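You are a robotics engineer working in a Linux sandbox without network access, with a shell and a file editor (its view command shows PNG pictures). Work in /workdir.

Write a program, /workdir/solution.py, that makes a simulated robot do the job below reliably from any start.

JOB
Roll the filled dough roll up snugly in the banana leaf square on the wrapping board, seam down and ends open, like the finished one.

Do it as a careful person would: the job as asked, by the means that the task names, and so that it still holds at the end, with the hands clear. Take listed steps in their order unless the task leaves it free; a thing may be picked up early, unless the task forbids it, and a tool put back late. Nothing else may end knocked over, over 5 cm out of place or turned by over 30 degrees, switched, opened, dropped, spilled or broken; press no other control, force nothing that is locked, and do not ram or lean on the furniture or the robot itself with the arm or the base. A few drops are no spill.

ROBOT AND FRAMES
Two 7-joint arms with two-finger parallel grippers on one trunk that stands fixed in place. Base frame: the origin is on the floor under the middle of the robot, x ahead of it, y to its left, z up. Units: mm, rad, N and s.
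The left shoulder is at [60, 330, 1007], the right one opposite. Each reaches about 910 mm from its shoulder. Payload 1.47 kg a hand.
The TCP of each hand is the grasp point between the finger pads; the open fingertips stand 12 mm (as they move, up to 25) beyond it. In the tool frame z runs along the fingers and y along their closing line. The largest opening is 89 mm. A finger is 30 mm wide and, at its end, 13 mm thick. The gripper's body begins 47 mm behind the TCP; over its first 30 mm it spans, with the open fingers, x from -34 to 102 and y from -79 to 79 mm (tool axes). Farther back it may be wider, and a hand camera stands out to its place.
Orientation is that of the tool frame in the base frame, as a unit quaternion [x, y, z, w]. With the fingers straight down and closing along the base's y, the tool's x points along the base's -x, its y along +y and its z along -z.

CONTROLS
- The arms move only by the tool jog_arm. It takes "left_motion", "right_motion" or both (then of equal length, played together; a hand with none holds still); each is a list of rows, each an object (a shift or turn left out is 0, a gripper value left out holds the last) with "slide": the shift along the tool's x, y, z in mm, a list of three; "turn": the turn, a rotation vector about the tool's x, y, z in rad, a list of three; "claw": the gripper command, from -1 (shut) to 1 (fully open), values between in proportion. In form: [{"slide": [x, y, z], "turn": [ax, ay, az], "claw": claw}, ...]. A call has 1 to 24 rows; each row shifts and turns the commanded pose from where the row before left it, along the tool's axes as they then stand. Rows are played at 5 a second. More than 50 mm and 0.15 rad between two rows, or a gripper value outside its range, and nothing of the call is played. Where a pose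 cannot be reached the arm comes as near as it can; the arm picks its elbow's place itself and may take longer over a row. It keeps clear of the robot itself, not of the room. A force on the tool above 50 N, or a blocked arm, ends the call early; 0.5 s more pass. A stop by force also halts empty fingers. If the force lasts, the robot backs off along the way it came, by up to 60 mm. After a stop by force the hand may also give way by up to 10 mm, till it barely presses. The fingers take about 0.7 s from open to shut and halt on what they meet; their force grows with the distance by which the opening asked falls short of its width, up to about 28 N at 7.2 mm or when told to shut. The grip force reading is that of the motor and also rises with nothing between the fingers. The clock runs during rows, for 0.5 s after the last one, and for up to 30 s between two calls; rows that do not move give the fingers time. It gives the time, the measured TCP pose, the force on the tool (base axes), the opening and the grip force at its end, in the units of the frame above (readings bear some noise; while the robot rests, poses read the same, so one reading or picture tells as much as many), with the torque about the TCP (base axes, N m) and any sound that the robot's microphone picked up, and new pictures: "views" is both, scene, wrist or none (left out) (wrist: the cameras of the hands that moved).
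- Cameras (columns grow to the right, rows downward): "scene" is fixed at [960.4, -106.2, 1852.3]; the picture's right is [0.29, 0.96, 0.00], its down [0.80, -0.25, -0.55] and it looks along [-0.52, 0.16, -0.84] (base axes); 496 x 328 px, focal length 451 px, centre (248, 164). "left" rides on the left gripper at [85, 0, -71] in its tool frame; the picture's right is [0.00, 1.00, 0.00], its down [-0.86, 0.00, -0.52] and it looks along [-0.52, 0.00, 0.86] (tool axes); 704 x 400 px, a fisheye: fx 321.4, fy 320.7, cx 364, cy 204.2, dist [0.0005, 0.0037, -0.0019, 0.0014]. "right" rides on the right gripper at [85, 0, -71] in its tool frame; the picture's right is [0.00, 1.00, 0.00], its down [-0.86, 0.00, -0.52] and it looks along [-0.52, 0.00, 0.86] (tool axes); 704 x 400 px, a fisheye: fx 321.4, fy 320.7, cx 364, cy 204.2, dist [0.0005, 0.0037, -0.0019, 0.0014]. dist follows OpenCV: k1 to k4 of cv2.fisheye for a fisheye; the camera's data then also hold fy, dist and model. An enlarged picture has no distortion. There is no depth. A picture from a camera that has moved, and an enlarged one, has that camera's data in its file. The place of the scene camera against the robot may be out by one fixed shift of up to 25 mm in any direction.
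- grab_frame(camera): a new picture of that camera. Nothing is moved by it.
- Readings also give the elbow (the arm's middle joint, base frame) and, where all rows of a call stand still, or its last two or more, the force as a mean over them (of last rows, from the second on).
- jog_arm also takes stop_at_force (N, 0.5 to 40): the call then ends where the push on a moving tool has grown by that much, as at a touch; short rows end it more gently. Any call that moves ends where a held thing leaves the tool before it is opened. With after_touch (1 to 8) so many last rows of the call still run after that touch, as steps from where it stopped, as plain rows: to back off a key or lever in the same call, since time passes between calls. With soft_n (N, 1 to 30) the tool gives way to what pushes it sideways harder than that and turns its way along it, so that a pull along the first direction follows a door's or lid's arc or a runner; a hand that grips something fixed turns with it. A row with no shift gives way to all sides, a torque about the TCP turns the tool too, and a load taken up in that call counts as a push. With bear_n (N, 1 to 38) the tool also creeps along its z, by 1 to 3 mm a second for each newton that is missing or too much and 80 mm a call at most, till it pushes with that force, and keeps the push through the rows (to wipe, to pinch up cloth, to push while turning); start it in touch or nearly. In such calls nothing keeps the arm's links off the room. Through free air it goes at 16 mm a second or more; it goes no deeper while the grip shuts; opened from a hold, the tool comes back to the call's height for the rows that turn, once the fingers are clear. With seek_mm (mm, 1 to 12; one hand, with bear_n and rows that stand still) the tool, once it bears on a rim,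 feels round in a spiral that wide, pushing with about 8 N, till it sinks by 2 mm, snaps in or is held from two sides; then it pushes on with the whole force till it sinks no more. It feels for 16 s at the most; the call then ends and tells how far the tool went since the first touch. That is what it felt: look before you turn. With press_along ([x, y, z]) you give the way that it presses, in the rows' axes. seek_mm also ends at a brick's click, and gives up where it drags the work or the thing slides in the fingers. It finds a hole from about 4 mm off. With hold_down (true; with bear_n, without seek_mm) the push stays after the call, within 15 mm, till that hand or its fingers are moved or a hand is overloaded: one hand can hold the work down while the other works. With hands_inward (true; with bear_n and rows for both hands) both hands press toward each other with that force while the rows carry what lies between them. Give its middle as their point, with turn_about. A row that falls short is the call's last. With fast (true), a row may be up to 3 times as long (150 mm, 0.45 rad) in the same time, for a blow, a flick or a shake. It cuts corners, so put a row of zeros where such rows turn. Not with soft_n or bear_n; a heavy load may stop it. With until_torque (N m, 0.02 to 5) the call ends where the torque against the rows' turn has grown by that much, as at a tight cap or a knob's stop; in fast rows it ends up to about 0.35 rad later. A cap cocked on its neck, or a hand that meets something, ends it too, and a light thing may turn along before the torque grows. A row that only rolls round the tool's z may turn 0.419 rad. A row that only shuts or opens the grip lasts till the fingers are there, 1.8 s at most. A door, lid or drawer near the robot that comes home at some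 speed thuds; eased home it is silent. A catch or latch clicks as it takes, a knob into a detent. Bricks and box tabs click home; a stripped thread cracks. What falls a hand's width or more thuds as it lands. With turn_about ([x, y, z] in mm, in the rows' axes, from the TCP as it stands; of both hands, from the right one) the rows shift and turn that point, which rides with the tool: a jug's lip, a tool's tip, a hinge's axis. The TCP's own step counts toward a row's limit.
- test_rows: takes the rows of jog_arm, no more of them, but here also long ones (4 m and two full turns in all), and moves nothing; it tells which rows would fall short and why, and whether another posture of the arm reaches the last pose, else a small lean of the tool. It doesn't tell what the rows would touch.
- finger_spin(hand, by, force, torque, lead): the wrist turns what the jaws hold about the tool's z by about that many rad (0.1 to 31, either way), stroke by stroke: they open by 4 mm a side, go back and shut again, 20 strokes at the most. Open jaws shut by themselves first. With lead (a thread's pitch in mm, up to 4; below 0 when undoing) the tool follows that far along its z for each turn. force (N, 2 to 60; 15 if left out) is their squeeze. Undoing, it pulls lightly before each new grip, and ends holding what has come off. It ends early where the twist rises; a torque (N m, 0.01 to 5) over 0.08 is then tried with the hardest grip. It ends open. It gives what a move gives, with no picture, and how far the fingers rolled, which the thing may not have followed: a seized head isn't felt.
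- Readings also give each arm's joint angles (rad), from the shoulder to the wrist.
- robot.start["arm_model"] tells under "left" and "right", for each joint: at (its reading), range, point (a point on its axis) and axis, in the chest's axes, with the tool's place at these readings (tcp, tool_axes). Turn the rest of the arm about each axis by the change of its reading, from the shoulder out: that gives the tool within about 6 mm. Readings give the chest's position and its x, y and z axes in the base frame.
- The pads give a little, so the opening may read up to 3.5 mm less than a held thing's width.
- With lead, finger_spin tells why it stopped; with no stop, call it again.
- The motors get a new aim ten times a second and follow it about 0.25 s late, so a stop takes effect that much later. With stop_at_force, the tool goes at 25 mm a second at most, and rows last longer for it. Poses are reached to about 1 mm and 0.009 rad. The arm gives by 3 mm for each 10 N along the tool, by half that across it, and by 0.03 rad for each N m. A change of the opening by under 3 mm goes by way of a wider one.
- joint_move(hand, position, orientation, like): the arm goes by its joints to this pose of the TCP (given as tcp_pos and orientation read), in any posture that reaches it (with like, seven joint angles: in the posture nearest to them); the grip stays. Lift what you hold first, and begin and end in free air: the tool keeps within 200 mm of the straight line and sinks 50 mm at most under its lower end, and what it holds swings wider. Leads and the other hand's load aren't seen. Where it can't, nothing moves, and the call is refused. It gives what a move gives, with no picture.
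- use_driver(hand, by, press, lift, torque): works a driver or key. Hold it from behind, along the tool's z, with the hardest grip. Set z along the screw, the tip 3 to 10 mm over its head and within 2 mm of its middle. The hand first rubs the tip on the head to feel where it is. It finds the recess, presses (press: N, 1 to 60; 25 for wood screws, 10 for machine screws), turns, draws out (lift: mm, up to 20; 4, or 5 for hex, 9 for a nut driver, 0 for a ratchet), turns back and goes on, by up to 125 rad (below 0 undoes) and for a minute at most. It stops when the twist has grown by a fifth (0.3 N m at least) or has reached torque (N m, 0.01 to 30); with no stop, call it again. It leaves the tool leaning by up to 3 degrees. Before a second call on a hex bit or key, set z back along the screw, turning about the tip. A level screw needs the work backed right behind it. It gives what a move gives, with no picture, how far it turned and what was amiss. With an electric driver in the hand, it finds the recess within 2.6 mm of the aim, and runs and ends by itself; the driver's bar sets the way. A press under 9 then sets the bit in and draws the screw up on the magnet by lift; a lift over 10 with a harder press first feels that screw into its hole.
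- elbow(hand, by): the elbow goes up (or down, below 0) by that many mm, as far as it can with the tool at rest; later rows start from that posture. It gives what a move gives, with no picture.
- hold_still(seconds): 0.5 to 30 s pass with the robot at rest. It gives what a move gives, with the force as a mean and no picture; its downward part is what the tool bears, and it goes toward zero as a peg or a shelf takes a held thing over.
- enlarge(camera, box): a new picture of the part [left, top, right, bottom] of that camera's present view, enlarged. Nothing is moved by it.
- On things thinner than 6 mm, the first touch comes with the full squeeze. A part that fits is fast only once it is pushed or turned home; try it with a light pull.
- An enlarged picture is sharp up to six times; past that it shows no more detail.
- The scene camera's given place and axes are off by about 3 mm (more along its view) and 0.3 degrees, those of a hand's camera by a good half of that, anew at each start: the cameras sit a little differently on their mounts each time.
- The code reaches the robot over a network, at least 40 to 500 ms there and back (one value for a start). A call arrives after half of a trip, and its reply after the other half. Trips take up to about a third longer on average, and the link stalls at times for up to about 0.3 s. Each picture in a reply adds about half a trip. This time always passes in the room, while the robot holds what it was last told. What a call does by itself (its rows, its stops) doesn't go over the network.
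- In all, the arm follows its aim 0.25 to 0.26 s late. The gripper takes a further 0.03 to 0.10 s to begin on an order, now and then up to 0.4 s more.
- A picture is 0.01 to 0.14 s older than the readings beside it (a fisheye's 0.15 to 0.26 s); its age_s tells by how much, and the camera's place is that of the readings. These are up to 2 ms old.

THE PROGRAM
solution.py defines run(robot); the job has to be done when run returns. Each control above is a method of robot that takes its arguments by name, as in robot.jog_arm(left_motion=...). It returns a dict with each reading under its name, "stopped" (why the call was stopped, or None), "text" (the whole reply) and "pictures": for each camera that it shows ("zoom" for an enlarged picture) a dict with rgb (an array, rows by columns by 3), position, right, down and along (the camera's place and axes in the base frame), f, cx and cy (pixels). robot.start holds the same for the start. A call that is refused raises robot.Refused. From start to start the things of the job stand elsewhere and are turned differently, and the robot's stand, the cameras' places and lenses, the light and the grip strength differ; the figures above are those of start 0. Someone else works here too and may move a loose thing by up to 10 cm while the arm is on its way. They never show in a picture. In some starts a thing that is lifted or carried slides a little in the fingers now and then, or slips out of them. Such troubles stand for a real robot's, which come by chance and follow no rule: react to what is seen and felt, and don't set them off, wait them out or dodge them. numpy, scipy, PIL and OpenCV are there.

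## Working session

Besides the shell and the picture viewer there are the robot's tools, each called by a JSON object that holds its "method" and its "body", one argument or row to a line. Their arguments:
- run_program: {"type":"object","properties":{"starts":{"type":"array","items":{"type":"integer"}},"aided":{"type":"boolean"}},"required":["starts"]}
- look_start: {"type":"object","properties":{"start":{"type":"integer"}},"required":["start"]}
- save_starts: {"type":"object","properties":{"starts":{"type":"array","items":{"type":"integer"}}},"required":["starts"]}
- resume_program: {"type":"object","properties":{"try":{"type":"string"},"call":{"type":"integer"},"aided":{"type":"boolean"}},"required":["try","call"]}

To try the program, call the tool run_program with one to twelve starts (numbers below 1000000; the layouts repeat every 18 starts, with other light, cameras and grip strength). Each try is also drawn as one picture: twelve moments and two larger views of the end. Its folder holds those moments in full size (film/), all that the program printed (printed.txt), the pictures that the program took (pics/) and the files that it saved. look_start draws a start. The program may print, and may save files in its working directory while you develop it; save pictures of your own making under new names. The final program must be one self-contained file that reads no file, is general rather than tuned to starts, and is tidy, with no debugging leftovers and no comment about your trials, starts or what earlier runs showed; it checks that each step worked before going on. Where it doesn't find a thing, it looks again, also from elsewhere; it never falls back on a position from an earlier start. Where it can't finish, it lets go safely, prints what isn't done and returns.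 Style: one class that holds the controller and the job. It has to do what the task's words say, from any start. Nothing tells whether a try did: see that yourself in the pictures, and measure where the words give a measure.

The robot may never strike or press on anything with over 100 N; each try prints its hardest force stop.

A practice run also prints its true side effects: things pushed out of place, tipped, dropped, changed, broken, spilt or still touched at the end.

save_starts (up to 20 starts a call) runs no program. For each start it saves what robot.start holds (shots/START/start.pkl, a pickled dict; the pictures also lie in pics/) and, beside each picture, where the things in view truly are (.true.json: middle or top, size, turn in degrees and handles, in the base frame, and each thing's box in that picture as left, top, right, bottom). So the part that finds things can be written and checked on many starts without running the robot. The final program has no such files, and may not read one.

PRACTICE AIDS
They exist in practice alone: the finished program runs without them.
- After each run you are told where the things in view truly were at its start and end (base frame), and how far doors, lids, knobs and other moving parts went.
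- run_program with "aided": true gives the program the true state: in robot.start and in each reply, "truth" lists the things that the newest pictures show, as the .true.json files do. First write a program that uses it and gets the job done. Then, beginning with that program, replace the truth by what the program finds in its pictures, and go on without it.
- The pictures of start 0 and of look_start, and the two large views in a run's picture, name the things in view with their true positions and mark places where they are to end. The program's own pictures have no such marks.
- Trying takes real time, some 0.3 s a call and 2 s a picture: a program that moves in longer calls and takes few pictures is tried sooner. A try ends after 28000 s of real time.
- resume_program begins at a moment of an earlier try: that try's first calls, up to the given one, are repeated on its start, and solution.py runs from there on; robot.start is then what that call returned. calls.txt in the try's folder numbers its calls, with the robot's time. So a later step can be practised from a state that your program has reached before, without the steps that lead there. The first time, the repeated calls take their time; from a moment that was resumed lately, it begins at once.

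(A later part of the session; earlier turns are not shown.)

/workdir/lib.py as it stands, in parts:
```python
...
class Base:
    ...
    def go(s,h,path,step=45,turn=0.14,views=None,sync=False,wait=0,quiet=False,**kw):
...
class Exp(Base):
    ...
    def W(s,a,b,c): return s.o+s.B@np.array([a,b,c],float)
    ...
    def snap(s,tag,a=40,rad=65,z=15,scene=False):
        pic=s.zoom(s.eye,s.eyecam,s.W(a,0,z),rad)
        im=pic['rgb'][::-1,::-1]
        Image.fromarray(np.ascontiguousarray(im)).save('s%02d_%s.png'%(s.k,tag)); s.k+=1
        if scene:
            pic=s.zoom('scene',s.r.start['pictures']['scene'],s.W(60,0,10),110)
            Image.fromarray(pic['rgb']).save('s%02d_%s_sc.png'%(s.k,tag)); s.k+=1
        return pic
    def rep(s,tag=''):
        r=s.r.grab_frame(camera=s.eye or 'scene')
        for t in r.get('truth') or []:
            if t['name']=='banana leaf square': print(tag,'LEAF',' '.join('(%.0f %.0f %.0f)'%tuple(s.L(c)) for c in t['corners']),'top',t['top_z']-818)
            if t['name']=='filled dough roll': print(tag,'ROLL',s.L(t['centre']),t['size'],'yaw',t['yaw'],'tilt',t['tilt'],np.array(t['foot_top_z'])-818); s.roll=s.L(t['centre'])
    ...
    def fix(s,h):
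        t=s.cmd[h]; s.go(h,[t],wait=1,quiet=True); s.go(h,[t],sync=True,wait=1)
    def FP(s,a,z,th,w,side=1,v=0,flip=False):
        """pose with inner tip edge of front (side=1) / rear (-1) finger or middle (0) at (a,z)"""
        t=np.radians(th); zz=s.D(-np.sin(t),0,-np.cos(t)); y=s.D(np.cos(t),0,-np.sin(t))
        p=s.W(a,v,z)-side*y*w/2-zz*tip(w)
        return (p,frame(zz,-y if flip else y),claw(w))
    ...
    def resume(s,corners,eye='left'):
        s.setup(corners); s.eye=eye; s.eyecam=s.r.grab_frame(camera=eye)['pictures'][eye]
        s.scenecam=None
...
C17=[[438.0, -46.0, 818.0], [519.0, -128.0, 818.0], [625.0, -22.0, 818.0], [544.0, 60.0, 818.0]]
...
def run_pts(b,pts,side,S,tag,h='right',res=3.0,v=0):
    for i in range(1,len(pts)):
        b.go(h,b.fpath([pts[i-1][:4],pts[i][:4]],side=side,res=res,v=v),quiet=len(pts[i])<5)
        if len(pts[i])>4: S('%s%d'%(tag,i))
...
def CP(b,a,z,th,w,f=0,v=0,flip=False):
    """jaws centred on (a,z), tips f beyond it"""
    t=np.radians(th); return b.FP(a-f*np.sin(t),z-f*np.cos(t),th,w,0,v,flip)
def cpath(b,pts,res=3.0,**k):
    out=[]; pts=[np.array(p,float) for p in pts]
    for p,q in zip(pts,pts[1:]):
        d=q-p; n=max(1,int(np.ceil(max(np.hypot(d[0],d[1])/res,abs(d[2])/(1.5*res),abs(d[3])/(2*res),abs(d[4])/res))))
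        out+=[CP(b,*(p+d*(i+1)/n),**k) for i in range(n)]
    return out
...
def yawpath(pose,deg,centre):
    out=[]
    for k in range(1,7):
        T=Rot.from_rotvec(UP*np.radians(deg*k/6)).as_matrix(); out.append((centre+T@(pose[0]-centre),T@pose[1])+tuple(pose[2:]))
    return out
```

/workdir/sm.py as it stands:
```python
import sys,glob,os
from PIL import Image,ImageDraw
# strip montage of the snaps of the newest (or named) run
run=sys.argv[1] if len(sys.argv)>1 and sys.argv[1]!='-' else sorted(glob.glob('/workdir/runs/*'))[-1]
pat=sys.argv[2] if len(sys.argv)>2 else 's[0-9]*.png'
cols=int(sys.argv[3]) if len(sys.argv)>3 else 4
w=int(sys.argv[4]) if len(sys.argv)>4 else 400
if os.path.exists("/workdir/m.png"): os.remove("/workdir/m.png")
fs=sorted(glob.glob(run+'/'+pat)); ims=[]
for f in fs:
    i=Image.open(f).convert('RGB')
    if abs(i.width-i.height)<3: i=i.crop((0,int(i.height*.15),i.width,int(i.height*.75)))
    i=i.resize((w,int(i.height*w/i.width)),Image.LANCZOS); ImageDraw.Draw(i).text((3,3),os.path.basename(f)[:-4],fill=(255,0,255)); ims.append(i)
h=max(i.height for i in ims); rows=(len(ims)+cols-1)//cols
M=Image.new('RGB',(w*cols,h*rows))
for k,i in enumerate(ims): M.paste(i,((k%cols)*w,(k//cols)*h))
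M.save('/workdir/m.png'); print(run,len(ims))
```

{"method": "resume_program", "body": {
  "try": "007_start17",
  "call": 55,
  "aided": true
}}

```text
start 17: the program ran to its end; ended at 96 s after 25 calls; force stops 0; side effects: leaf square is still touched; picture: runs/016_start17/film.png
truly, at the start (base frame, mm): banana leaf square middle [532.0, -34.0, 818.0]; filled dough roll middle [369.0, 200.0, 813.0], turned -43.0 degrees; wrapping board middle [534.0, -32.0, 809.0], turned -45.0 degrees; blue saucer middle [369.0, 200.0, 808.0], turned 137.0 degrees; finished leaf roll middle [710.0, -202.0, 815.0], turned -53.0 degrees; white saucer middle [711.0, -202.0, 808.0], turned 135.0 degrees; starch tub lid middle [622.0, 198.0, 897.0], turned 135.0 degrees; starch tub middle [622.0, 198.0, 850.0], turned 135.0 degrees; steel mixing bowl middle [544.0, 403.0, 845.0], turned 135.0 degrees
truly, at the end (base frame, mm): banana leaf square middle [480.0, -88.0, 812.0]; filled dough roll middle [472.0, -98.0, 827.0], turned -42.0 degrees; wrapping board middle [534.0, -32.0, 809.0], turned -45.0 degrees; blue saucer middle [369.0, 200.0, 808.0], turned 137.0 degrees; finished leaf roll middle [710.0, -202.0, 815.0], turned -53.0 degrees; white saucer middle [711.0, -202.0, 808.0], turned 135.0 degrees; starch tub lid middle [622.0, 198.0, 897.0], turned 135.0 degrees; starch tub middle [622.0, 198.0, 850.0], turned 135.0 degrees; steel mixing bowl middle [544.0, 403.0, 845.0], turned 135.0 degrees
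 r t 75.2 err [ 0.5 -0.6  0.1] rot [-0.1  0.1  0.3] F [ 0.1 -1.   0.2] w 26.5 g 8.0
 LEAF (-26 -58 1) (67 -65 0) (77 49 0) (-28 58 8) top 22.0
 ROLL [-13.   -2.5   9. ] [72.0, 26.0, 17.0] yaw -45.0 tilt 6 [-2. 19.]
 r t 81.0 err [ 0.1 -0.5  0.8] rot [0.  0.  0.3] F [-0.4  0.6  0.3] w 45.6 g 0.1
 LEAF (-81 -53 8) (67 -65 0) (77 49 0) (-71 61 7) top 8.0
 ROLL [-13.   -2.5   9. ] [72.0, 26.0, 17.0] yaw -44.0 tilt 3 [-1. 18.]
 r t 84.4 err [-0.  -2.3 -0.1] rot [ 0.2 -0.2  0.3] F [ 0.3 -0.3  0. ] w 0.0 g 20.6
 r t 86.5 err [-0.2  0.   0.2] rot [ 0.1 -0.1 -0.2] F [-0.4 -0.1 -0.6] w 0.0 g 20.2
 r t 88.2 err [-0.4  1.9 -0.2] rot [-0.   0.1 -0.1] F [ 0.4 -0.7  0.7] w 0.0 g 20.8
 LEAF (-81 -53 7) (67 -65 0) (77 49 0) (-71 61 6) top 7.0
 ROLL [-13.   -2.5   9. ] [72.0, 26.0, 17.0] yaw -44.0 tilt 3 [-1. 18.]
 r t 92.5 err [-0.2  2.1 -0.4] rot [-0.1  0.   0.1] F [ 0.5  0.5 -0.3] w 26.0 g 0.1
 LEAF (-80 -53 -15) (67 -65 0) (77 49 0) (-70 61 -16) top 2.0
 ROLL [-13.   -2.5   9. ] [72.0, 26.0, 17.0] yaw -44.0 tilt 4 [-1. 18.]
 r t 95.5 err [ 0.5  0.8 -0.7] rot [-0.2  0.2  0.1] F [-0.7 -0.1 -1. ] w 26.0 g 0.1
 LEAF (-71 -55 -22) (69 -63 0) (74 52 0) (-64 60 -21) top 2.0
 ROLL [-12.3  -3.2   9. ] [72.0, 26.0, 17.0] yaw -42.0 tilt 8 [-2. 20.]
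```

```bash
cd /workdir && python sm.py - 's[0-9]*.png' 3 520; tail -3 runs/016*/calls.txt | cut -c1-100
```

```text
/workdir/runs/016_start17 5
78 95.5 s jog_arm
79 95.5 s enlarge
80 96.2 s grab_frame
```

View /workdir/m.png

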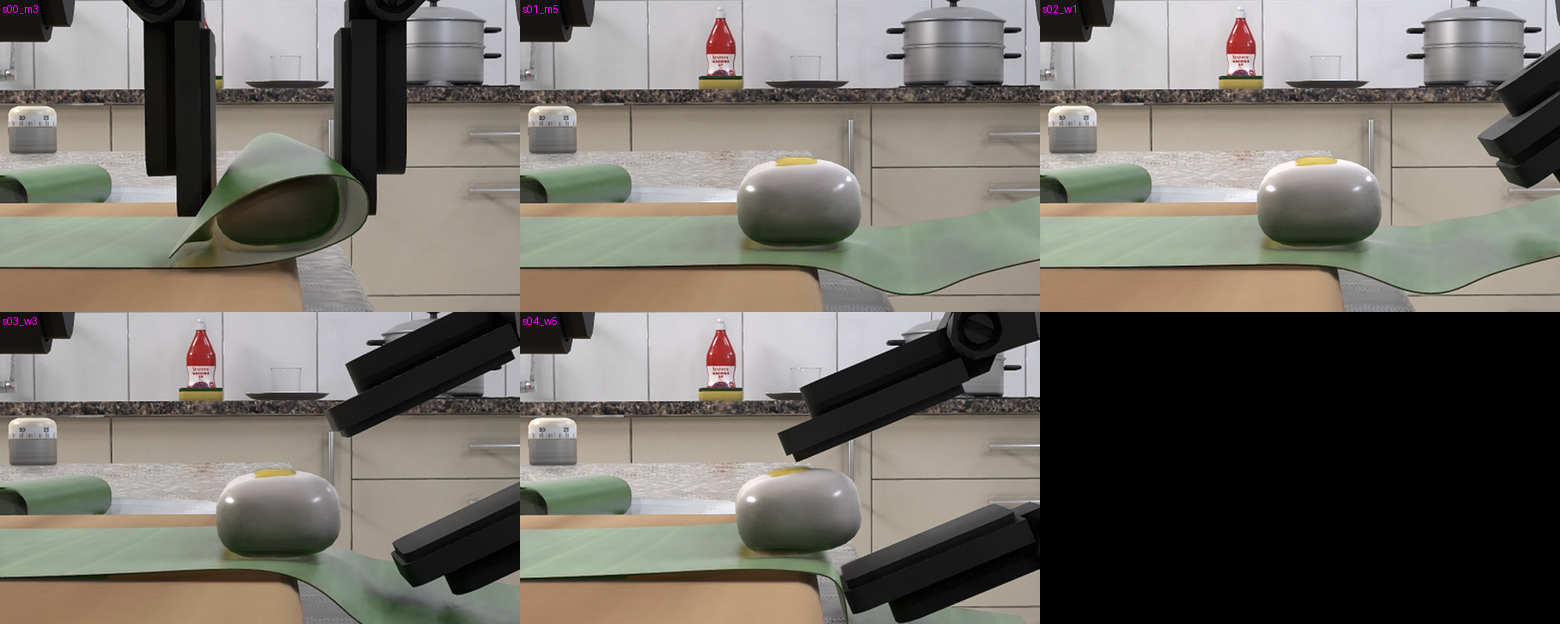

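```bash
cd /workdir && sed -n '56,70p' runs/016*/calls.txt | cut -c1-100; cat > e11.py <<'EOF'
def run(robot):
    b=Exp(robot); b.resume(C17); h='right'
    def S(t): b.snap(t,a=-15,rad=55); b.rep()
    c=-13.2
    b.go(h,[b.FP(c-85,70,-20,0),b.FP(c-85,10,-50,0),b.FP(c-80,-8,-50,0),b.FP(c-50,-8,-50,0)],step=20); b.fix(h)
    pts=[(c-50,-8,-50,0),(c-46,6,-50,0,1),(c-38,18,-55,0,1),(c-26,25,-60,12,1),(c-12,24,-65,26,1),(c-2,22,-68,26),(c+2,19,-68,26,1)]
    run_pts(b,pts,1,S,'w')
EOF
cat lib.py e11.py > solution.py
```

```text
56 69.3 s grab_frame
57 70.7 s jog_arm
58 71.5 s jog_arm
59 74.2 s jog_arm
60 75.2 s jog_arm
61 75.3 s enlarge
62 75.8 s grab_frame
63 77.0 s jog_arm
64 81.0 s jog_arm
65 81.0 s enlarge
66 81.5 s grab_frame
67 84.4 s jog_arm
68 85.4 s jog_arm
69 86.5 s jog_arm
70 88.2 s jog_arm
```

{"method": "resume_program", "body": {
  "try": "016_start17",
  "call": 66,
  "aided": true
}}

```text
start 17: the program ran to its end; ended at 99 s after 20 calls; force stops 0; side effects: leaf square is still touched; picture: runs/017_start17/film.png
truly, at the start (base frame, mm): banana leaf square middle [532.0, -34.0, 818.0]; filled dough roll middle [369.0, 200.0, 813.0], turned -43.0 degrees; wrapping board middle [534.0, -32.0, 809.0], turned -45.0 degrees; blue saucer middle [369.0, 200.0, 808.0], turned 137.0 degrees; finished leaf roll middle [710.0, -202.0, 815.0], turned -53.0 degrees; white saucer middle [711.0, -202.0, 808.0], turned 135.0 degrees; starch tub lid middle [622.0, 198.0, 897.0], turned 135.0 degrees; starch tub middle [622.0, 198.0, 850.0], turned 135.0 degrees; steel mixing bowl middle [544.0, 403.0, 845.0], turned 135.0 degrees
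truly, at the end (base frame, mm): banana leaf square middle [488.0, -80.0, 824.0]; filled dough roll middle [471.0, -98.0, 827.0], turned -44.0 degrees; wrapping board middle [534.0, -32.0, 809.0], turned -45.0 degrees; blue saucer middle [369.0, 200.0, 808.0], turned 137.0 degrees; finished leaf roll middle [710.0, -202.0, 815.0], turned -53.0 degrees; white saucer middle [711.0, -202.0, 808.0], turned 135.0 degrees; starch tub lid middle [622.0, 198.0, 897.0], turned 135.0 degrees; starch tub middle [622.0, 198.0, 850.0], turned 135.0 degrees; steel mixing bowl middle [544.0, 403.0, 845.0], turned 135.0 degrees
 r t 84.9 err [ 0.8  0.6 -0.9] rot [ 0.5 -0.2 -0.1] F [-0.2  1.3 -0.1] w 0.0 g 22.6
 r t 86.8 err [-0.  -0.4  0.3] rot [ 0.   0.  -0.1] F [ 0.4 -0.4  0.4] w 0.0 g 23.0
 r t 88.4 err [-0.6  0.5  0.2] rot [ 0.1  0.2 -0.1] F [-0.8  0.7  0.6] w 0.0 g 22.5
 LEAF (-69 -54 32) (67 -65 0) (77 49 0) (-59 60 30) top 32.0
 ROLL [-13.   -2.5   9. ] [72.0, 26.0, 17.0] yaw -44.0 tilt 3 [-1. 18.]
 r t 90.6 err [-0.6  0.4  0.7] rot [-0.2  0.1 -0.1] F [0.1 0.6 0.1] w 0.0 g 22.4
 LEAF (-53 -54 45) (67 -65 0) (76 50 0) (-45 60 39) top 45.0
 ROLL [-13.   -2.5   9. ] [72.0, 26.0, 17.0] yaw -44.0 tilt 3 [-1. 18.]
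 r t 93.3 err [-0.8  0.3  0.1] rot [-0.1 -0.1 -0.1] F [-0.3 -0.3 -0.2] w 12.0 g 0.1
 LEAF (-38 -56 25) (67 -65 0) (76 50 0) (-34 58 13) top 50.0
 ROLL [-13.   -2.5   9. ] [72.0, 26.0, 17.0] yaw -44.0 tilt 2 [-1. 18.]
 r t 95.4 err [-0.9  0.4 -0.8] rot [-0.2  0.   0. ] F [-0.1 -0.1  0. ] w 26.4 g 0.0
 LEAF (-33 -58 10) (67 -65 0) (76 50 0) (-32 58 10) top 44.0
 ROLL [-13.   -2.5   9. ] [72.0, 26.0, 17.0] yaw -44.0 tilt 2 [-1. 18.]
 r t 98.3 err [-0.2  1.2 -0.4] rot [-0.4 -0.   0.1] F [-0.3  0.8  0.4] w 26.4 g 0.1
 LEAF (-27 -58 8) (67 -65 0) (76 50 0) (-29 58 13) top 21.0
 ROLL [-13.   -2.5   9. ] [72.0, 26.0, 17.0] yaw -44.0 tilt 2 [-1. 18.]
```

```bash
cd /workdir && python sm.py - 's[0-9]*.png' 3 520; tail -3 runs/017*/calls.txt | cut -c1-100
```

```text
/workdir/runs/017_start17 5
84 98.3 s jog_arm
85 98.4 s enlarge
86 98.9 s grab_frame
```

View /workdir/m.png

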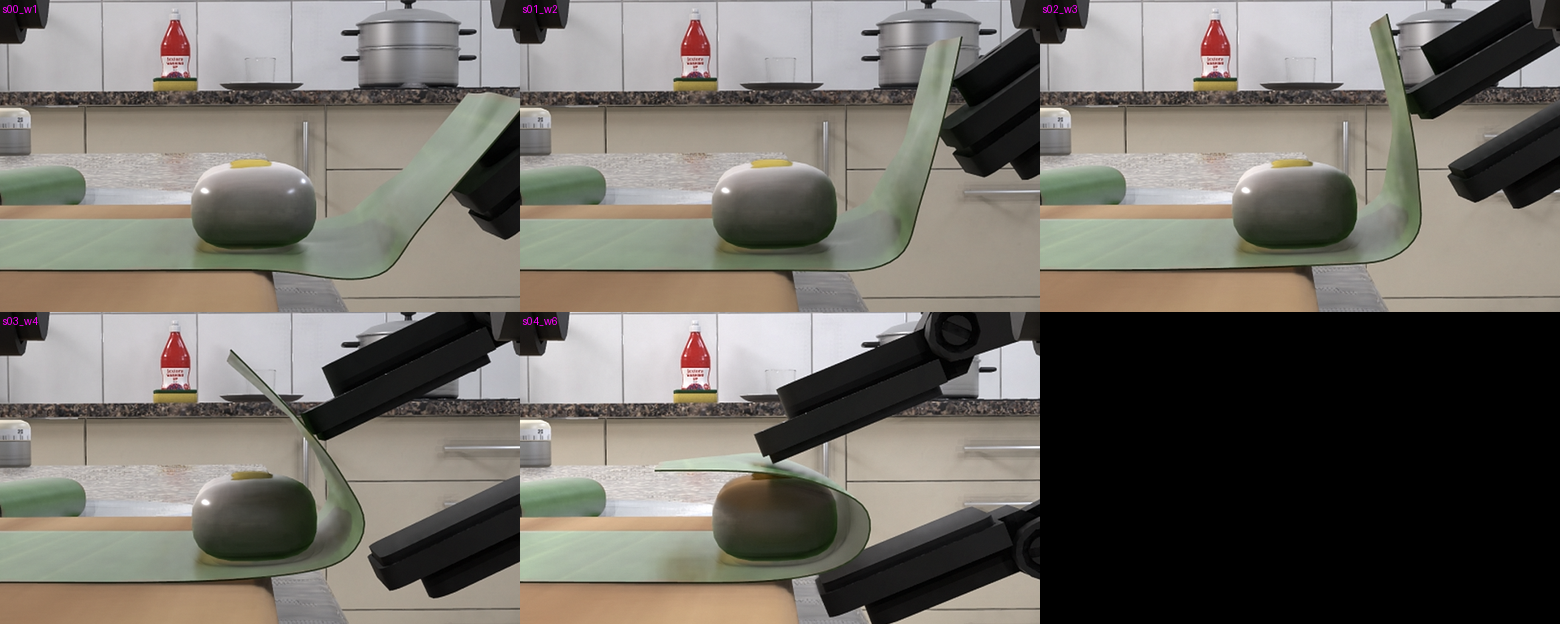

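```bash
cd /workdir && cat lib.py && cat e11.py && cat sm.py && ls runs
```

```text
import time
import numpy as np, cv2
from scipy.spatial.transform import Rotation as Rot, Slerp
from PIL import Image

def unit(v):
    v=np.asarray(v,float); return v/np.linalg.norm(v)
UP=np.array([0,0,1.])
def frame(z,y):
    z=unit(z); y=np.asarray(y,float); y=unit(y-z*(y@z)); return np.column_stack([np.cross(y,z),y,z])

class Base:
    def __init__(s,robot):
        s.r=robot; s.last=robot.start; s.cmd={}; s.claw={}
        for h in ('left','right'): s.sync(h)
        s.n=0
    def pose(s,h):
        return np.array(s.last[h+'_tcp_pos'],float),Rot.from_quat(s.last[h+'_orientation']).as_matrix()
    def sync(s,h): s.cmd[h]=s.pose(h)
    def rows(s,h,path,step=45,turn=0.14):
        p,R=s.cmd[h]; out=[]
        for w in path:
            q,Q=np.array(w[0],float),w[1]; c=w[2] if len(w)>2 else None
            rv=Rot.from_matrix(R.T@Q).as_rotvec()
            n=max(1,int(np.ceil(np.linalg.norm(q-p)/step)),int(np.ceil(np.linalg.norm(rv)/turn)))
            d=(q-p)/n
            for i in range(n):
                row={'slide':[float(x) for x in R.T@d],'turn':[float(x) for x in rv/n]}
                if c is not None: row['claw']=float(c)
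                out.append(row); R=R@Rot.from_rotvec(rv/n).as_matrix()
            p,R=q,Q
        s.cmd[h]=(p,R)
        return out
    def go(s,h,path,step=45,turn=0.14,views=None,sync=False,wait=0,quiet=False,**kw):
        if sync: s.sync(h)
        rows=s.rows(h,path,step,turn)+[{}]*0+[{'slide':[0,0,0]}]*wait
        for i in range(0,len(rows),24):
            k=dict(kw)
            if views and i+24>=len(rows): k['views']=views
            s.last=s.r.jog_arm(**{h+'_motion':rows[i:i+24]},**k)
            for ln in s.last['text'].split('\n'):
                if not ln.startswith(('left','right','chest','clock','stopped')) or 'short' in ln: print('NOTE',ln[:200])
            if s.last['stopped']:
                print('STOP',s.last['stopped'][:70]); s.sync(h); break
        if not quiet: s.say(h)
        if np.linalg.norm(s.pose(h)[0]-s.cmd[h][0])>12: raise RuntimeError('off target')
        return s.last
    def say(s,h,tag=''):
        L=s.last
        print(tag,h[0],'t',L['clock'],'err',np.round(s.B.T@(np.array(L[h+'_tcp_pos'])-s.cmd[h][0]),1),'rot',np.round(np.degrees(s.B.T@Rot.from_matrix(s.pose(h)[1]@s.cmd[h][1].T).as_rotvec()),1),'F',np.round(s.B.T@L[h+'_ft_force'],1),'w',L[h+'_grip_width'],'g',L[h+'_gripper_force'],flush=True)
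    def truth(s,name):
        for src in (s.last,s.r.start):
            for t in src.get('truth') or []:
                if t['name']==name: return t
    def proj(s,cam,P):
        d=np.atleast_2d(np.array(P,float))-np.array(cam['position'])
        x,y,z=d@np.array(cam['right']),d@np.array(cam['down']),d@np.array(cam['along'])
        if cam.get('model')=='fisheye':
            r=np.hypot(x,y)+1e-9; t=np.arctan2(r,z); k=cam['dist']
            td=t*(1+k[0]*t**2+k[1]*t**4+k[2]*t**6+k[3]*t**8)
            return np.stack([cam['cx']+cam['f']*td*x/r,cam['cy']+cam['fy']*td*y/r],-1)
        return np.stack([cam['cx']+cam['f']*x/z,cam['cy']+cam['f']*y/z],-1)
    def zoom(s,camname,cam,P,rad):
        uv=s.proj(cam,P)[0]; r=rad*cam['f']/np.linalg.norm(np.array(P)-cam['position'])
        H,W=cam['rgb'].shape[:2]
        box=[int(max(0,uv[0]-r)),int(max(0,uv[1]-r*.7)),int(min(W,uv[0]+r)),int(min(H,uv[1]+r*.7))]
        return s.r.enlarge(camera=camname,box=box)['pictures']['zoom']
def claw(w): return max(-1,min(1,w/89*2-1))
def tip(w): return 12+np.sqrt(55**2-(w/2-9.035)**2)-42.04+1.0
class Exp(Base):
    def setup(s,corners=None):
        c=np.array(corners if corners is not None else s.truth('banana leaf square')['corners'],float)
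        e=[c[1]-c[0],c[2]-c[1]]; u=max(e,key=np.linalg.norm); u[2]=0; u=unit(u)
        if u[0]<0: u=-u
        s.u=u; s.v=np.cross(UP,u); s.o=c.mean(0)-75*u; s.o[2]=818
        s.B=np.column_stack([s.u,s.v,UP]); s.eye=None; s.k=0
    def W(s,a,b,c): return s.o+s.B@np.array([a,b,c],float)
    def D(s,a,b,c): return s.B@np.array([a,b,c],float)
    def L(s,p): return np.round(s.B.T@(np.array(p,float)-s.o),1)
    def watch(s,h,side,a=40,dist=190,height=40,pitch=0.6):
        z=s.D(0,-side*np.cos(pitch),-np.sin(pitch)); y=s.D(side,0,0); R=frame(z,y)
        cam=s.W(a,side*dist,height); p=cam-R@np.array([85,0,-71.])
        s.jm(h,p+[0,0,110],R); s.go(h,[(p,R)],step=25,views='wrist',wait=2); s.eye=h; s.eyecam=s.last['pictures'][h]; s.side=side
    def jm(s,h,p,R,like=None):
        k={} if like is None else {'like':list(map(float,like))}
        s.last=s.r.joint_move(hand=h,position=[float(x) for x in p],orientation=[float(x) for x in Rot.from_matrix(R).as_quat()],**k); s.cmd[h]=(np.array(p,float),R); s.say(h,'JM'); print(s.last[h+'_joint angles'])
    def snap(s,tag,a=40,rad=65,z=15,scene=False):
        pic=s.zoom(s.eye,s.eyecam,s.W(a,0,z),rad)
        im=pic['rgb'][::-1,::-1]
        Image.fromarray(np.ascontiguousarray(im)).save('s%02d_%s.png'%(s.k,tag)); s.k+=1
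        if scene:
            pic=s.zoom('scene',s.r.start['pictures']['scene'],s.W(60,0,10),110)
            Image.fromarray(pic['rgb']).save('s%02d_%s_sc.png'%(s.k,tag)); s.k+=1
        return pic
    def rep(s,tag=''):
        r=s.r.grab_frame(camera=s.eye or 'scene')
        for t in r.get('truth') or []:
            if t['name']=='banana leaf square': print(tag,'LEAF',' '.join('(%.0f %.0f %.0f)'%tuple(s.L(c)) for c in t['corners']),'top',t['top_z']-818)
            if t['name']=='filled dough roll': print(tag,'ROLL',s.L(t['centre']),t['size'],'yaw',t['yaw'],'tilt',t['tilt'],np.array(t['foot_top_z'])-818); s.roll=s.L(t['centre'])
    def test(s,h,path):
        s.sync(h); rows=s.rows(h,path,1000,3); s.sync(h)
        r=s.r.test_rows(**{h+'_motion':rows}); print('TEST',{k:v for k,v in r.items() if k not in('pictures','truth')}); return r

    def fix(s,h):
        t=s.cmd[h]; s.go(h,[t],wait=1,quiet=True); s.go(h,[t],sync=True,wait=1)
    def FP(s,a,z,th,w,side=1,v=0,flip=False):
        """pose with inner tip edge of front (side=1) / rear (-1) finger or middle (0) at (a,z)"""
        t=np.radians(th); zz=s.D(-np.sin(t),0,-np.cos(t)); y=s.D(np.cos(t),0,-np.sin(t))
        p=s.W(a,v,z)-side*y*w/2-zz*tip(w)
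        return (p,frame(zz,-y if flip else y),claw(w))
    def fpath(s,pts,side=1,res=3.0,v=0):
        """interpolate (a,z,th,w) finely"""
        out=[]; pts=[np.array(p,float) for p in pts]
        for p,q in zip(pts,pts[1:]):
            d=q-p; n=max(1,int(np.ceil(max(np.hypot(d[0],d[1])/res,abs(d[2])/(1.5*res),abs(d[3])/(2*res)))))
            out+=[s.FP(*(p+d*(i+1)/n),side=side,v=v) for i in range(n)]
        return out
    def resume(s,corners,eye='left'):
        s.setup(corners); s.eye=eye; s.eyecam=s.r.grab_frame(camera=eye)['pictures'][eye]
        s.scenecam=None
    def cur(s,h,side=1,w=None):
        p,R=s.cmd[h]; w=s.last[h+'_grip_width'] if w is None else w
        z=s.B.T@R[:,2]; th=np.degrees(np.arctan2(-z[0],-z[2])); t=np.radians(th)
        q=s.L(p+R[:,2]*tip(w)+side*w/2*s.D(np.cos(t),0,-np.sin(t)))
        return (q[0],q[2],th,w)
def rot(p,deg):
    t=np.radians(deg); return np.array([p[0]*np.cos(t)+p[1]*np.sin(t),-p[0]*np.sin(t)+p[1]*np.cos(t)])
C17=[[438.0, -46.0, 818.0], [519.0, -128.0, 818.0], [625.0, -22.0, 818.0], [544.0, 60.0, 818.0]]
C8=[[366.0, -194.0, 818.0], [515.0, -204.0, 818.0], [523.0, -89.0, 818.0], [374.0, -79.0, 818.0]]
def drag(b,by,at=90):
    h='right'; Q=frame(-UP,b.u)
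    b.go(h,[b.FP(at,60,0,40,0),b.FP(at,8,0,40,0)],step=30,quiet=True); b.fix(h)
    b.go(h,[b.FP(at,-5,0,40,0)],step=1,stop_at_force=2,quiet=True); z=b.cur(h,0)[1]; print('touch',z)
    b.go(h,[b.FP(at+by,z-.3,0,40,0)],step=4,wait=1)
    b.go(h,[b.FP(at+by,40,0,40,0)],step=10,quiet=True)
def fetch(b,at):
    h='right'; t=b.truth('filled dough roll'); roll=np.array(t['centre']); a=np.radians(t['yaw']); ax=np.array([np.cos(a),np.sin(a),0])
    y=np.cross(UP,ax); y*=np.sign(y@[.5,1,0]); R=frame(-UP,y)
    b.go(h,[(b.cmd[h][0]+[0,0,60],b.cmd[h][1]),(roll+[0,0,110],R,claw(40))],quiet=True); g=roll+[0,0,tip(26)-3]
    b.go(h,[(g+[0,0,18],R)],step=20,quiet=True); b.fix(h); b.go(h,[(g,R)],step=5,quiet=True)
    b.go(h,[(g,R,claw(30)),(g,R,claw(23))],wait=2)
    b.go(h,[(g+[0,0,90],R)],step=20,quiet=True)
    b.go(h,[b.FP(at,90,0,23,0),b.FP(at,20,0,23,0)],step=30,quiet=True); b.fix(h)
    b.go(h,[b.FP(at,6,0,23,0)],step=3,wait=1,quiet=True); b.go(h,[b.FP(at,6,0,36,0)],wait=2,quiet=True)
    b.go(h,[b.FP(at,60,0,36,0)],step=15,quiet=True)
def run_pts(b,pts,side,S,tag,h='right',res=3.0,v=0):
    for i in range(1,len(pts)):
        b.go(h,b.fpath([pts[i-1][:4],pts[i][:4]],side=side,res=res,v=v),quiet=len(pts[i])<5)
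        if len(pts[i])>4: S('%s%d'%(tag,i))
def dragv(b,by,at=70,sg=1):
    h='right'; Q=frame(-UP,sg*b.v); P=lambda a,z:(b.W(a,0,z+tip(60)),Q,claw(60))
    b.go(h,[P(at,60),P(at,8)],step=30,quiet=True); b.fix(h)
    b.go(h,[P(at,-5)],step=1,stop_at_force=2,quiet=True); z=b.L(b.cmd[h][0])[2]-tip(60); print('touch',z)
    b.go(h,[P(at+by,z-.3)],step=4,wait=1)
    b.go(h,[P(at+by,40)],step=10,quiet=True)
def leaf(b):
    r=b.r.grab_frame(camera=b.eye or 'scene')
    for t in r.get('truth') or []:
        if t['name']=='banana leaf square': return np.array([b.L(c) for c in t['corners']])
def CP(b,a,z,th,w,f=0,v=0,flip=False):
    """jaws centred on (a,z), tips f beyond it"""
    t=np.radians(th); return b.FP(a-f*np.sin(t),z-f*np.cos(t),th,w,0,v,flip)
def cpath(b,pts,res=3.0,**k):
    out=[]; pts=[np.array(p,float) for p in pts]
    for p,q in zip(pts,pts[1:]):
        d=q-p; n=max(1,int(np.ceil(max(np.hypot(d[0],d[1])/res,abs(d[2])/(1.5*res),abs(d[3])/(2*res),abs(d[4])/res))))
        out+=[CP(b,*(p+d*(i+1)/n),**k) for i in range(n)]
    return out
def run_c(b,pts,S,tag,h='right',res=3.0,**k):
    for i in range(1,len(pts)):
        b.go(h,cpath(b,[pts[i-1][:5],pts[i][:5]],res=res,**k),quiet=len(pts[i])<6,wait=1 if len(pts[i])>5 else 0)
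        if len(pts[i])>5: S('%s%d'%(tag,i))
def shift_eye(b,du):
    p,R=b.cmd['left']; b.go('left',[(p+b.u*du,R)],step=25,wait=2,views='wrist',quiet=True); b.eyecam=b.last['pictures']['left']
def yawpath(pose,deg,centre):
    out=[]
    for k in range(1,7):
        T=Rot.from_rotvec(UP*np.radians(deg*k/6)).as_matrix(); out.append((centre+T@(pose[0]-centre),T@pose[1])+tuple(pose[2:]))
    return out
def run(robot):
    b=Exp(robot); b.resume(C17); h='right'
    def S(t): b.snap(t,a=-15,rad=55); b.rep()
    c=-13.2
    b.go(h,[b.FP(c-85,70,-20,0),b.FP(c-85,10,-50,0),b.FP(c-80,-8,-50,0),b.FP(c-50,-8,-50,0)],step=20); b.fix(h)
    pts=[(c-50,-8,-50,0),(c-46,6,-50,0,1),(c-38,18,-55,0,1),(c-26,25,-60,12,1),(c-12,24,-65,26,1),(c-2,22,-68,26),(c+2,19,-68,26,1)]
    run_pts(b,pts,1,S,'w')
import sys,glob,os
from PIL import Image,ImageDraw
# strip montage of the snaps of the newest (or named) run
run=sys.argv[1] if len(sys.argv)>1 and sys.argv[1]!='-' else sorted(glob.glob('/workdir/runs/*'))[-1]
pat=sys.argv[2] if len(sys.argv)>2 else 's[0-9]*.png'
cols=int(sys.argv[3]) if len(sys.argv)>3 else 4
w=int(sys.argv[4]) if len(sys.argv)>4 else 400
if os.path.exists("/workdir/m.png"): os.remove("/workdir/m.png")
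fs=sorted(glob.glob(run+'/'+pat)); ims=[]
for f in fs:
    i=Image.open(f).convert('RGB')
    if abs(i.width-i.height)<3: i=i.crop((0,int(i.height*.15),i.width,int(i.height*.75)))
    i=i.resize((w,int(i.height*w/i.width)),Image.LANCZOS); ImageDraw.Draw(i).text((3,3),os.path.basename(f)[:-4],fill=(255,0,255)); ims.append(i)
h=max(i.height for i in ims); rows=(len(ims)+cols-1)//cols
M=Image.new('RGB',(w*cols,h*rows))
for k,i in enumerate(ims): M.paste(i,((k%cols)*w,(k//cols)*h))
M.save('/workdir/m.png'); print(run,len(ims))
002_start8
003_start8
004_start17
005_start17
006_start17
007_start17
008_start17
009_start17
010_start17
011_start8
012_start8
013_start17
014_start8
015_start17
016_start17
017_start17
```

View /workdir/start0/pics/000_scene.png

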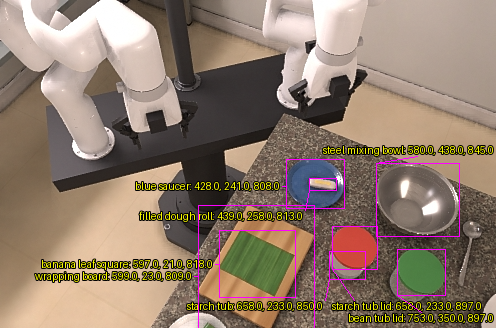

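```bash
cd /workdir && python sm.py - 's[0-9]*.png' 3 520 && cat runs/017_start17/printed.txt | tail -30 && tail -5 runs/017_start17/calls.txt | cut -c1-200; cat shots/17/pics/*scene*.true.json | python -c "
import json,sys
d=json.load(sys.stdin)
for t in (d if isinstance(d,list) else d.get('things',d)): print(t)
" | cut -c1-600
```

```text
/workdir/runs/017_start17 5
 r t 84.9 err [ 0.8  0.6 -0.9] rot [ 0.5 -0.2 -0.1] F [-0.2  1.3 -0.1] w 0.0 g 22.6
 r t 86.8 err [-0.  -0.4  0.3] rot [ 0.   0.  -0.1] F [ 0.4 -0.4  0.4] w 0.0 g 23.0
 r t 88.4 err [-0.6  0.5  0.2] rot [ 0.1  0.2 -0.1] F [-0.8  0.7  0.6] w 0.0 g 22.5
 LEAF (-69 -54 32) (67 -65 0) (77 49 0) (-59 60 30) top 32.0
 ROLL [-13.   -2.5   9. ] [72.0, 26.0, 17.0] yaw -44.0 tilt 3 [-1. 18.]
 r t 90.6 err [-0.6  0.4  0.7] rot [-0.2  0.1 -0.1] F [0.1 0.6 0.1] w 0.0 g 22.4
 LEAF (-53 -54 45) (67 -65 0) (76 50 0) (-45 60 39) top 45.0
 ROLL [-13.   -2.5   9. ] [72.0, 26.0, 17.0] yaw -44.0 tilt 3 [-1. 18.]
 r t 93.3 err [-0.8  0.3  0.1] rot [-0.1 -0.1 -0.1] F [-0.3 -0.3 -0.2] w 12.0 g 0.1
 LEAF (-38 -56 25) (67 -65 0) (76 50 0) (-34 58 13) top 50.0
 ROLL [-13.   -2.5   9. ] [72.0, 26.0, 17.0] yaw -44.0 tilt 2 [-1. 18.]
 r t 95.4 err [-0.9  0.4 -0.8] rot [-0.2  0.   0. ] F [-0.1 -0.1  0. ] w 26.4 g 0.0
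 LEAF (-33 -58 10) (67 -65 0) (76 50 0) (-32 58 10) top 44.0
 ROLL [-13.   -2.5   9. ] [72.0, 26.0, 17.0] yaw -44.0 tilt 2 [-1. 18.]
 r t 98.3 err [-0.2  1.2 -0.4] rot [-0.4 -0.   0.1] F [-0.3  0.8  0.4] w 26.4 g 0.1
 LEAF (-27 -58 8) (67 -65 0) (76 50 0) (-29 58 13) top 21.0
 ROLL [-13.   -2.5   9. ] [72.0, 26.0, 17.0] yaw -44.0 tilt 2 [-1. 18.]
82 96.0 s grab_frame
83 97.4 s jog_arm
84 98.3 s jog_arm
85 98.4 s enlarge
86 98.9 s grab_frame
{'name': 'banana leaf square', 'centre': [532.0, -34.0, 818.0], 'corners': [[438.0, -46.0, 818.0], [519.0, -128.0, 818.0], [625.0, -22.0, 818.0], [544.0, 60.0, 818.0]], 'top_z': 818.0, 'box': [104, 256, 220, 328]}
{'name': 'filled dough roll', 'centre': [369.0, 200.0, 813.0], 'size': [72.0, 26.0, 17.0], 'yaw': -43.0, 'tilt': 3, 'foot_top_z': [804.0, 823.0], 'box': [312, 240, 349, 266]}
{'name': 'wrapping board', 'centre': [534.0, -32.0, 809.0], 'size': [260.0, 190.0, 18.0], 'yaw': -45.0, 'tilt': 0, 'foot_top_z': [800.0, 818.0], 'box': [53, 236, 271, 328]}
{'name': 'blue saucer', 'centre': [369.0, 200.0, 808.0], 'size': [156.0, 156.0, 15.0], 'yaw': 137.0, 'tilt': 0, 'foot_top_z': [800.0, 815.0], 'box': [283, 223, 379, 290]}
{'name': 'finished leaf roll', 'centre': [710.0, -202.0, 815.0], 'size': [115.0, 30.0, 19.0], 'yaw': -53.0, 'tilt': 0, 'foot_top_z': [805.0, 825.0]}
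{'name': 'white saucer', 'centre': [711.0, -202.0, 808.0], 'size': [156.0, 156.0, 15.0], 'yaw': 135.0, 'tilt': 0, 'foot_top_z': [800.0, 815.0]}
{'name': 'starch tub lid', 'centre': [622.0, 198.0, 897.0], 'size': [101.0, 101.0, 12.0], 'yaw': 135.0, 'tilt': 0, 'foot_top_z': [891.0, 903.0], 'box': [283, 315, 350, 328]}
{'name': 'starch tub', 'centre': [622.0, 198.0, 850.0], 'size': [92.0, 90.0, 100.0], 'yaw': 135.0, 'tilt': 0, 'foot_top_z': [800.0, 900.0]}
{'name': 'steel mixing bowl', 'centre': [544.0, 403.0, 845.0], 'size': [200.0, 197.0, 90.0], 'yaw': 135.0, 'tilt': 0, 'foot_top_z': [800.0, 890.0], 'box': [413, 273, 496, 328]}
```

View /workdir/m.png

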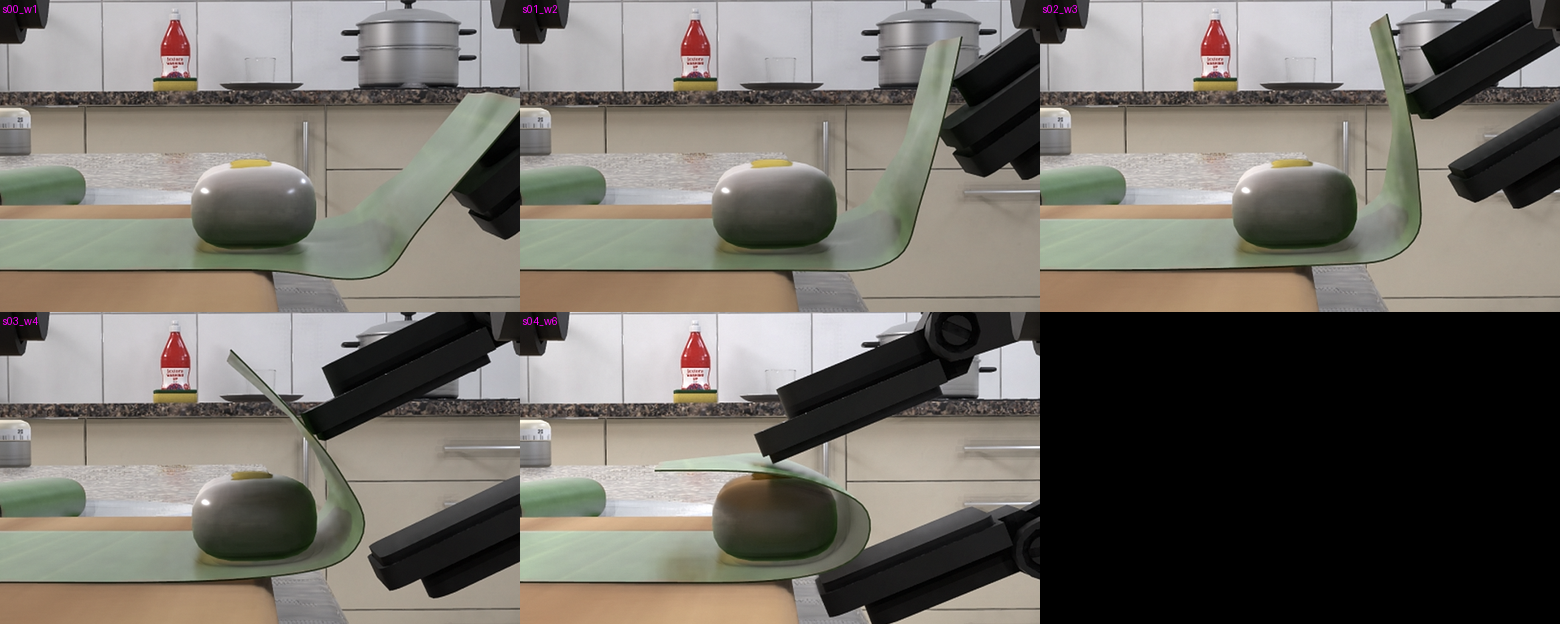

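```bash
cd /workdir && cat > e12.py <<'EOF'
def run(robot):
    b=Exp(robot); b.resume(C17); h='right'
    def S(t,a=-5,rad=55,z=15): b.snap(t,a=a,rad=rad,z=z); b.rep()
    c=-13.2
    b.cmd[h]=b.FP(c+2,19,-68,26)[:2]
    pts=[(c+2,19,-68,26),(c+4.5,18,-68,26,1),(c+4.5,18,-68,20,1),(c+4.5,18,-68,16,1),(c+4.5,30,-68,16,1)]
    run_pts(b,pts,1,S,'c',res=1.5)
    pts=[(c-2,21,-68,16,0),(10,25,-30,16,0,1),(30,25,0,16,0,1)]
    b.go(h,cpath(b,[p[:5] for p in pts[:2]])); S('t1',10,65,25)
    b.go(h,cpath(b,[p[:5] for p in pts[1:]])); S('t2',30,65,25)
    P=CP(b,30,25,0,16); b.go(h,yawpath(P,-180,b.W(30,0,0)),turn=.1,step=10); S('y',20,65,25)
    for i,(p,q) in enumerate([((30,25,0,16,0),(30,22,-30,16,0)),((30,22,-30,16,0),(30,20,-60,16,0)),((30,20,-60,16,0),(30,14,-60,16,0))]):
        b.go(h,cpath(b,[p,q],flip=True)); S('p%d'%i,20,65,15)
EOF
cat lib.py e12.py > solution.py
```

```text
(no output)
```

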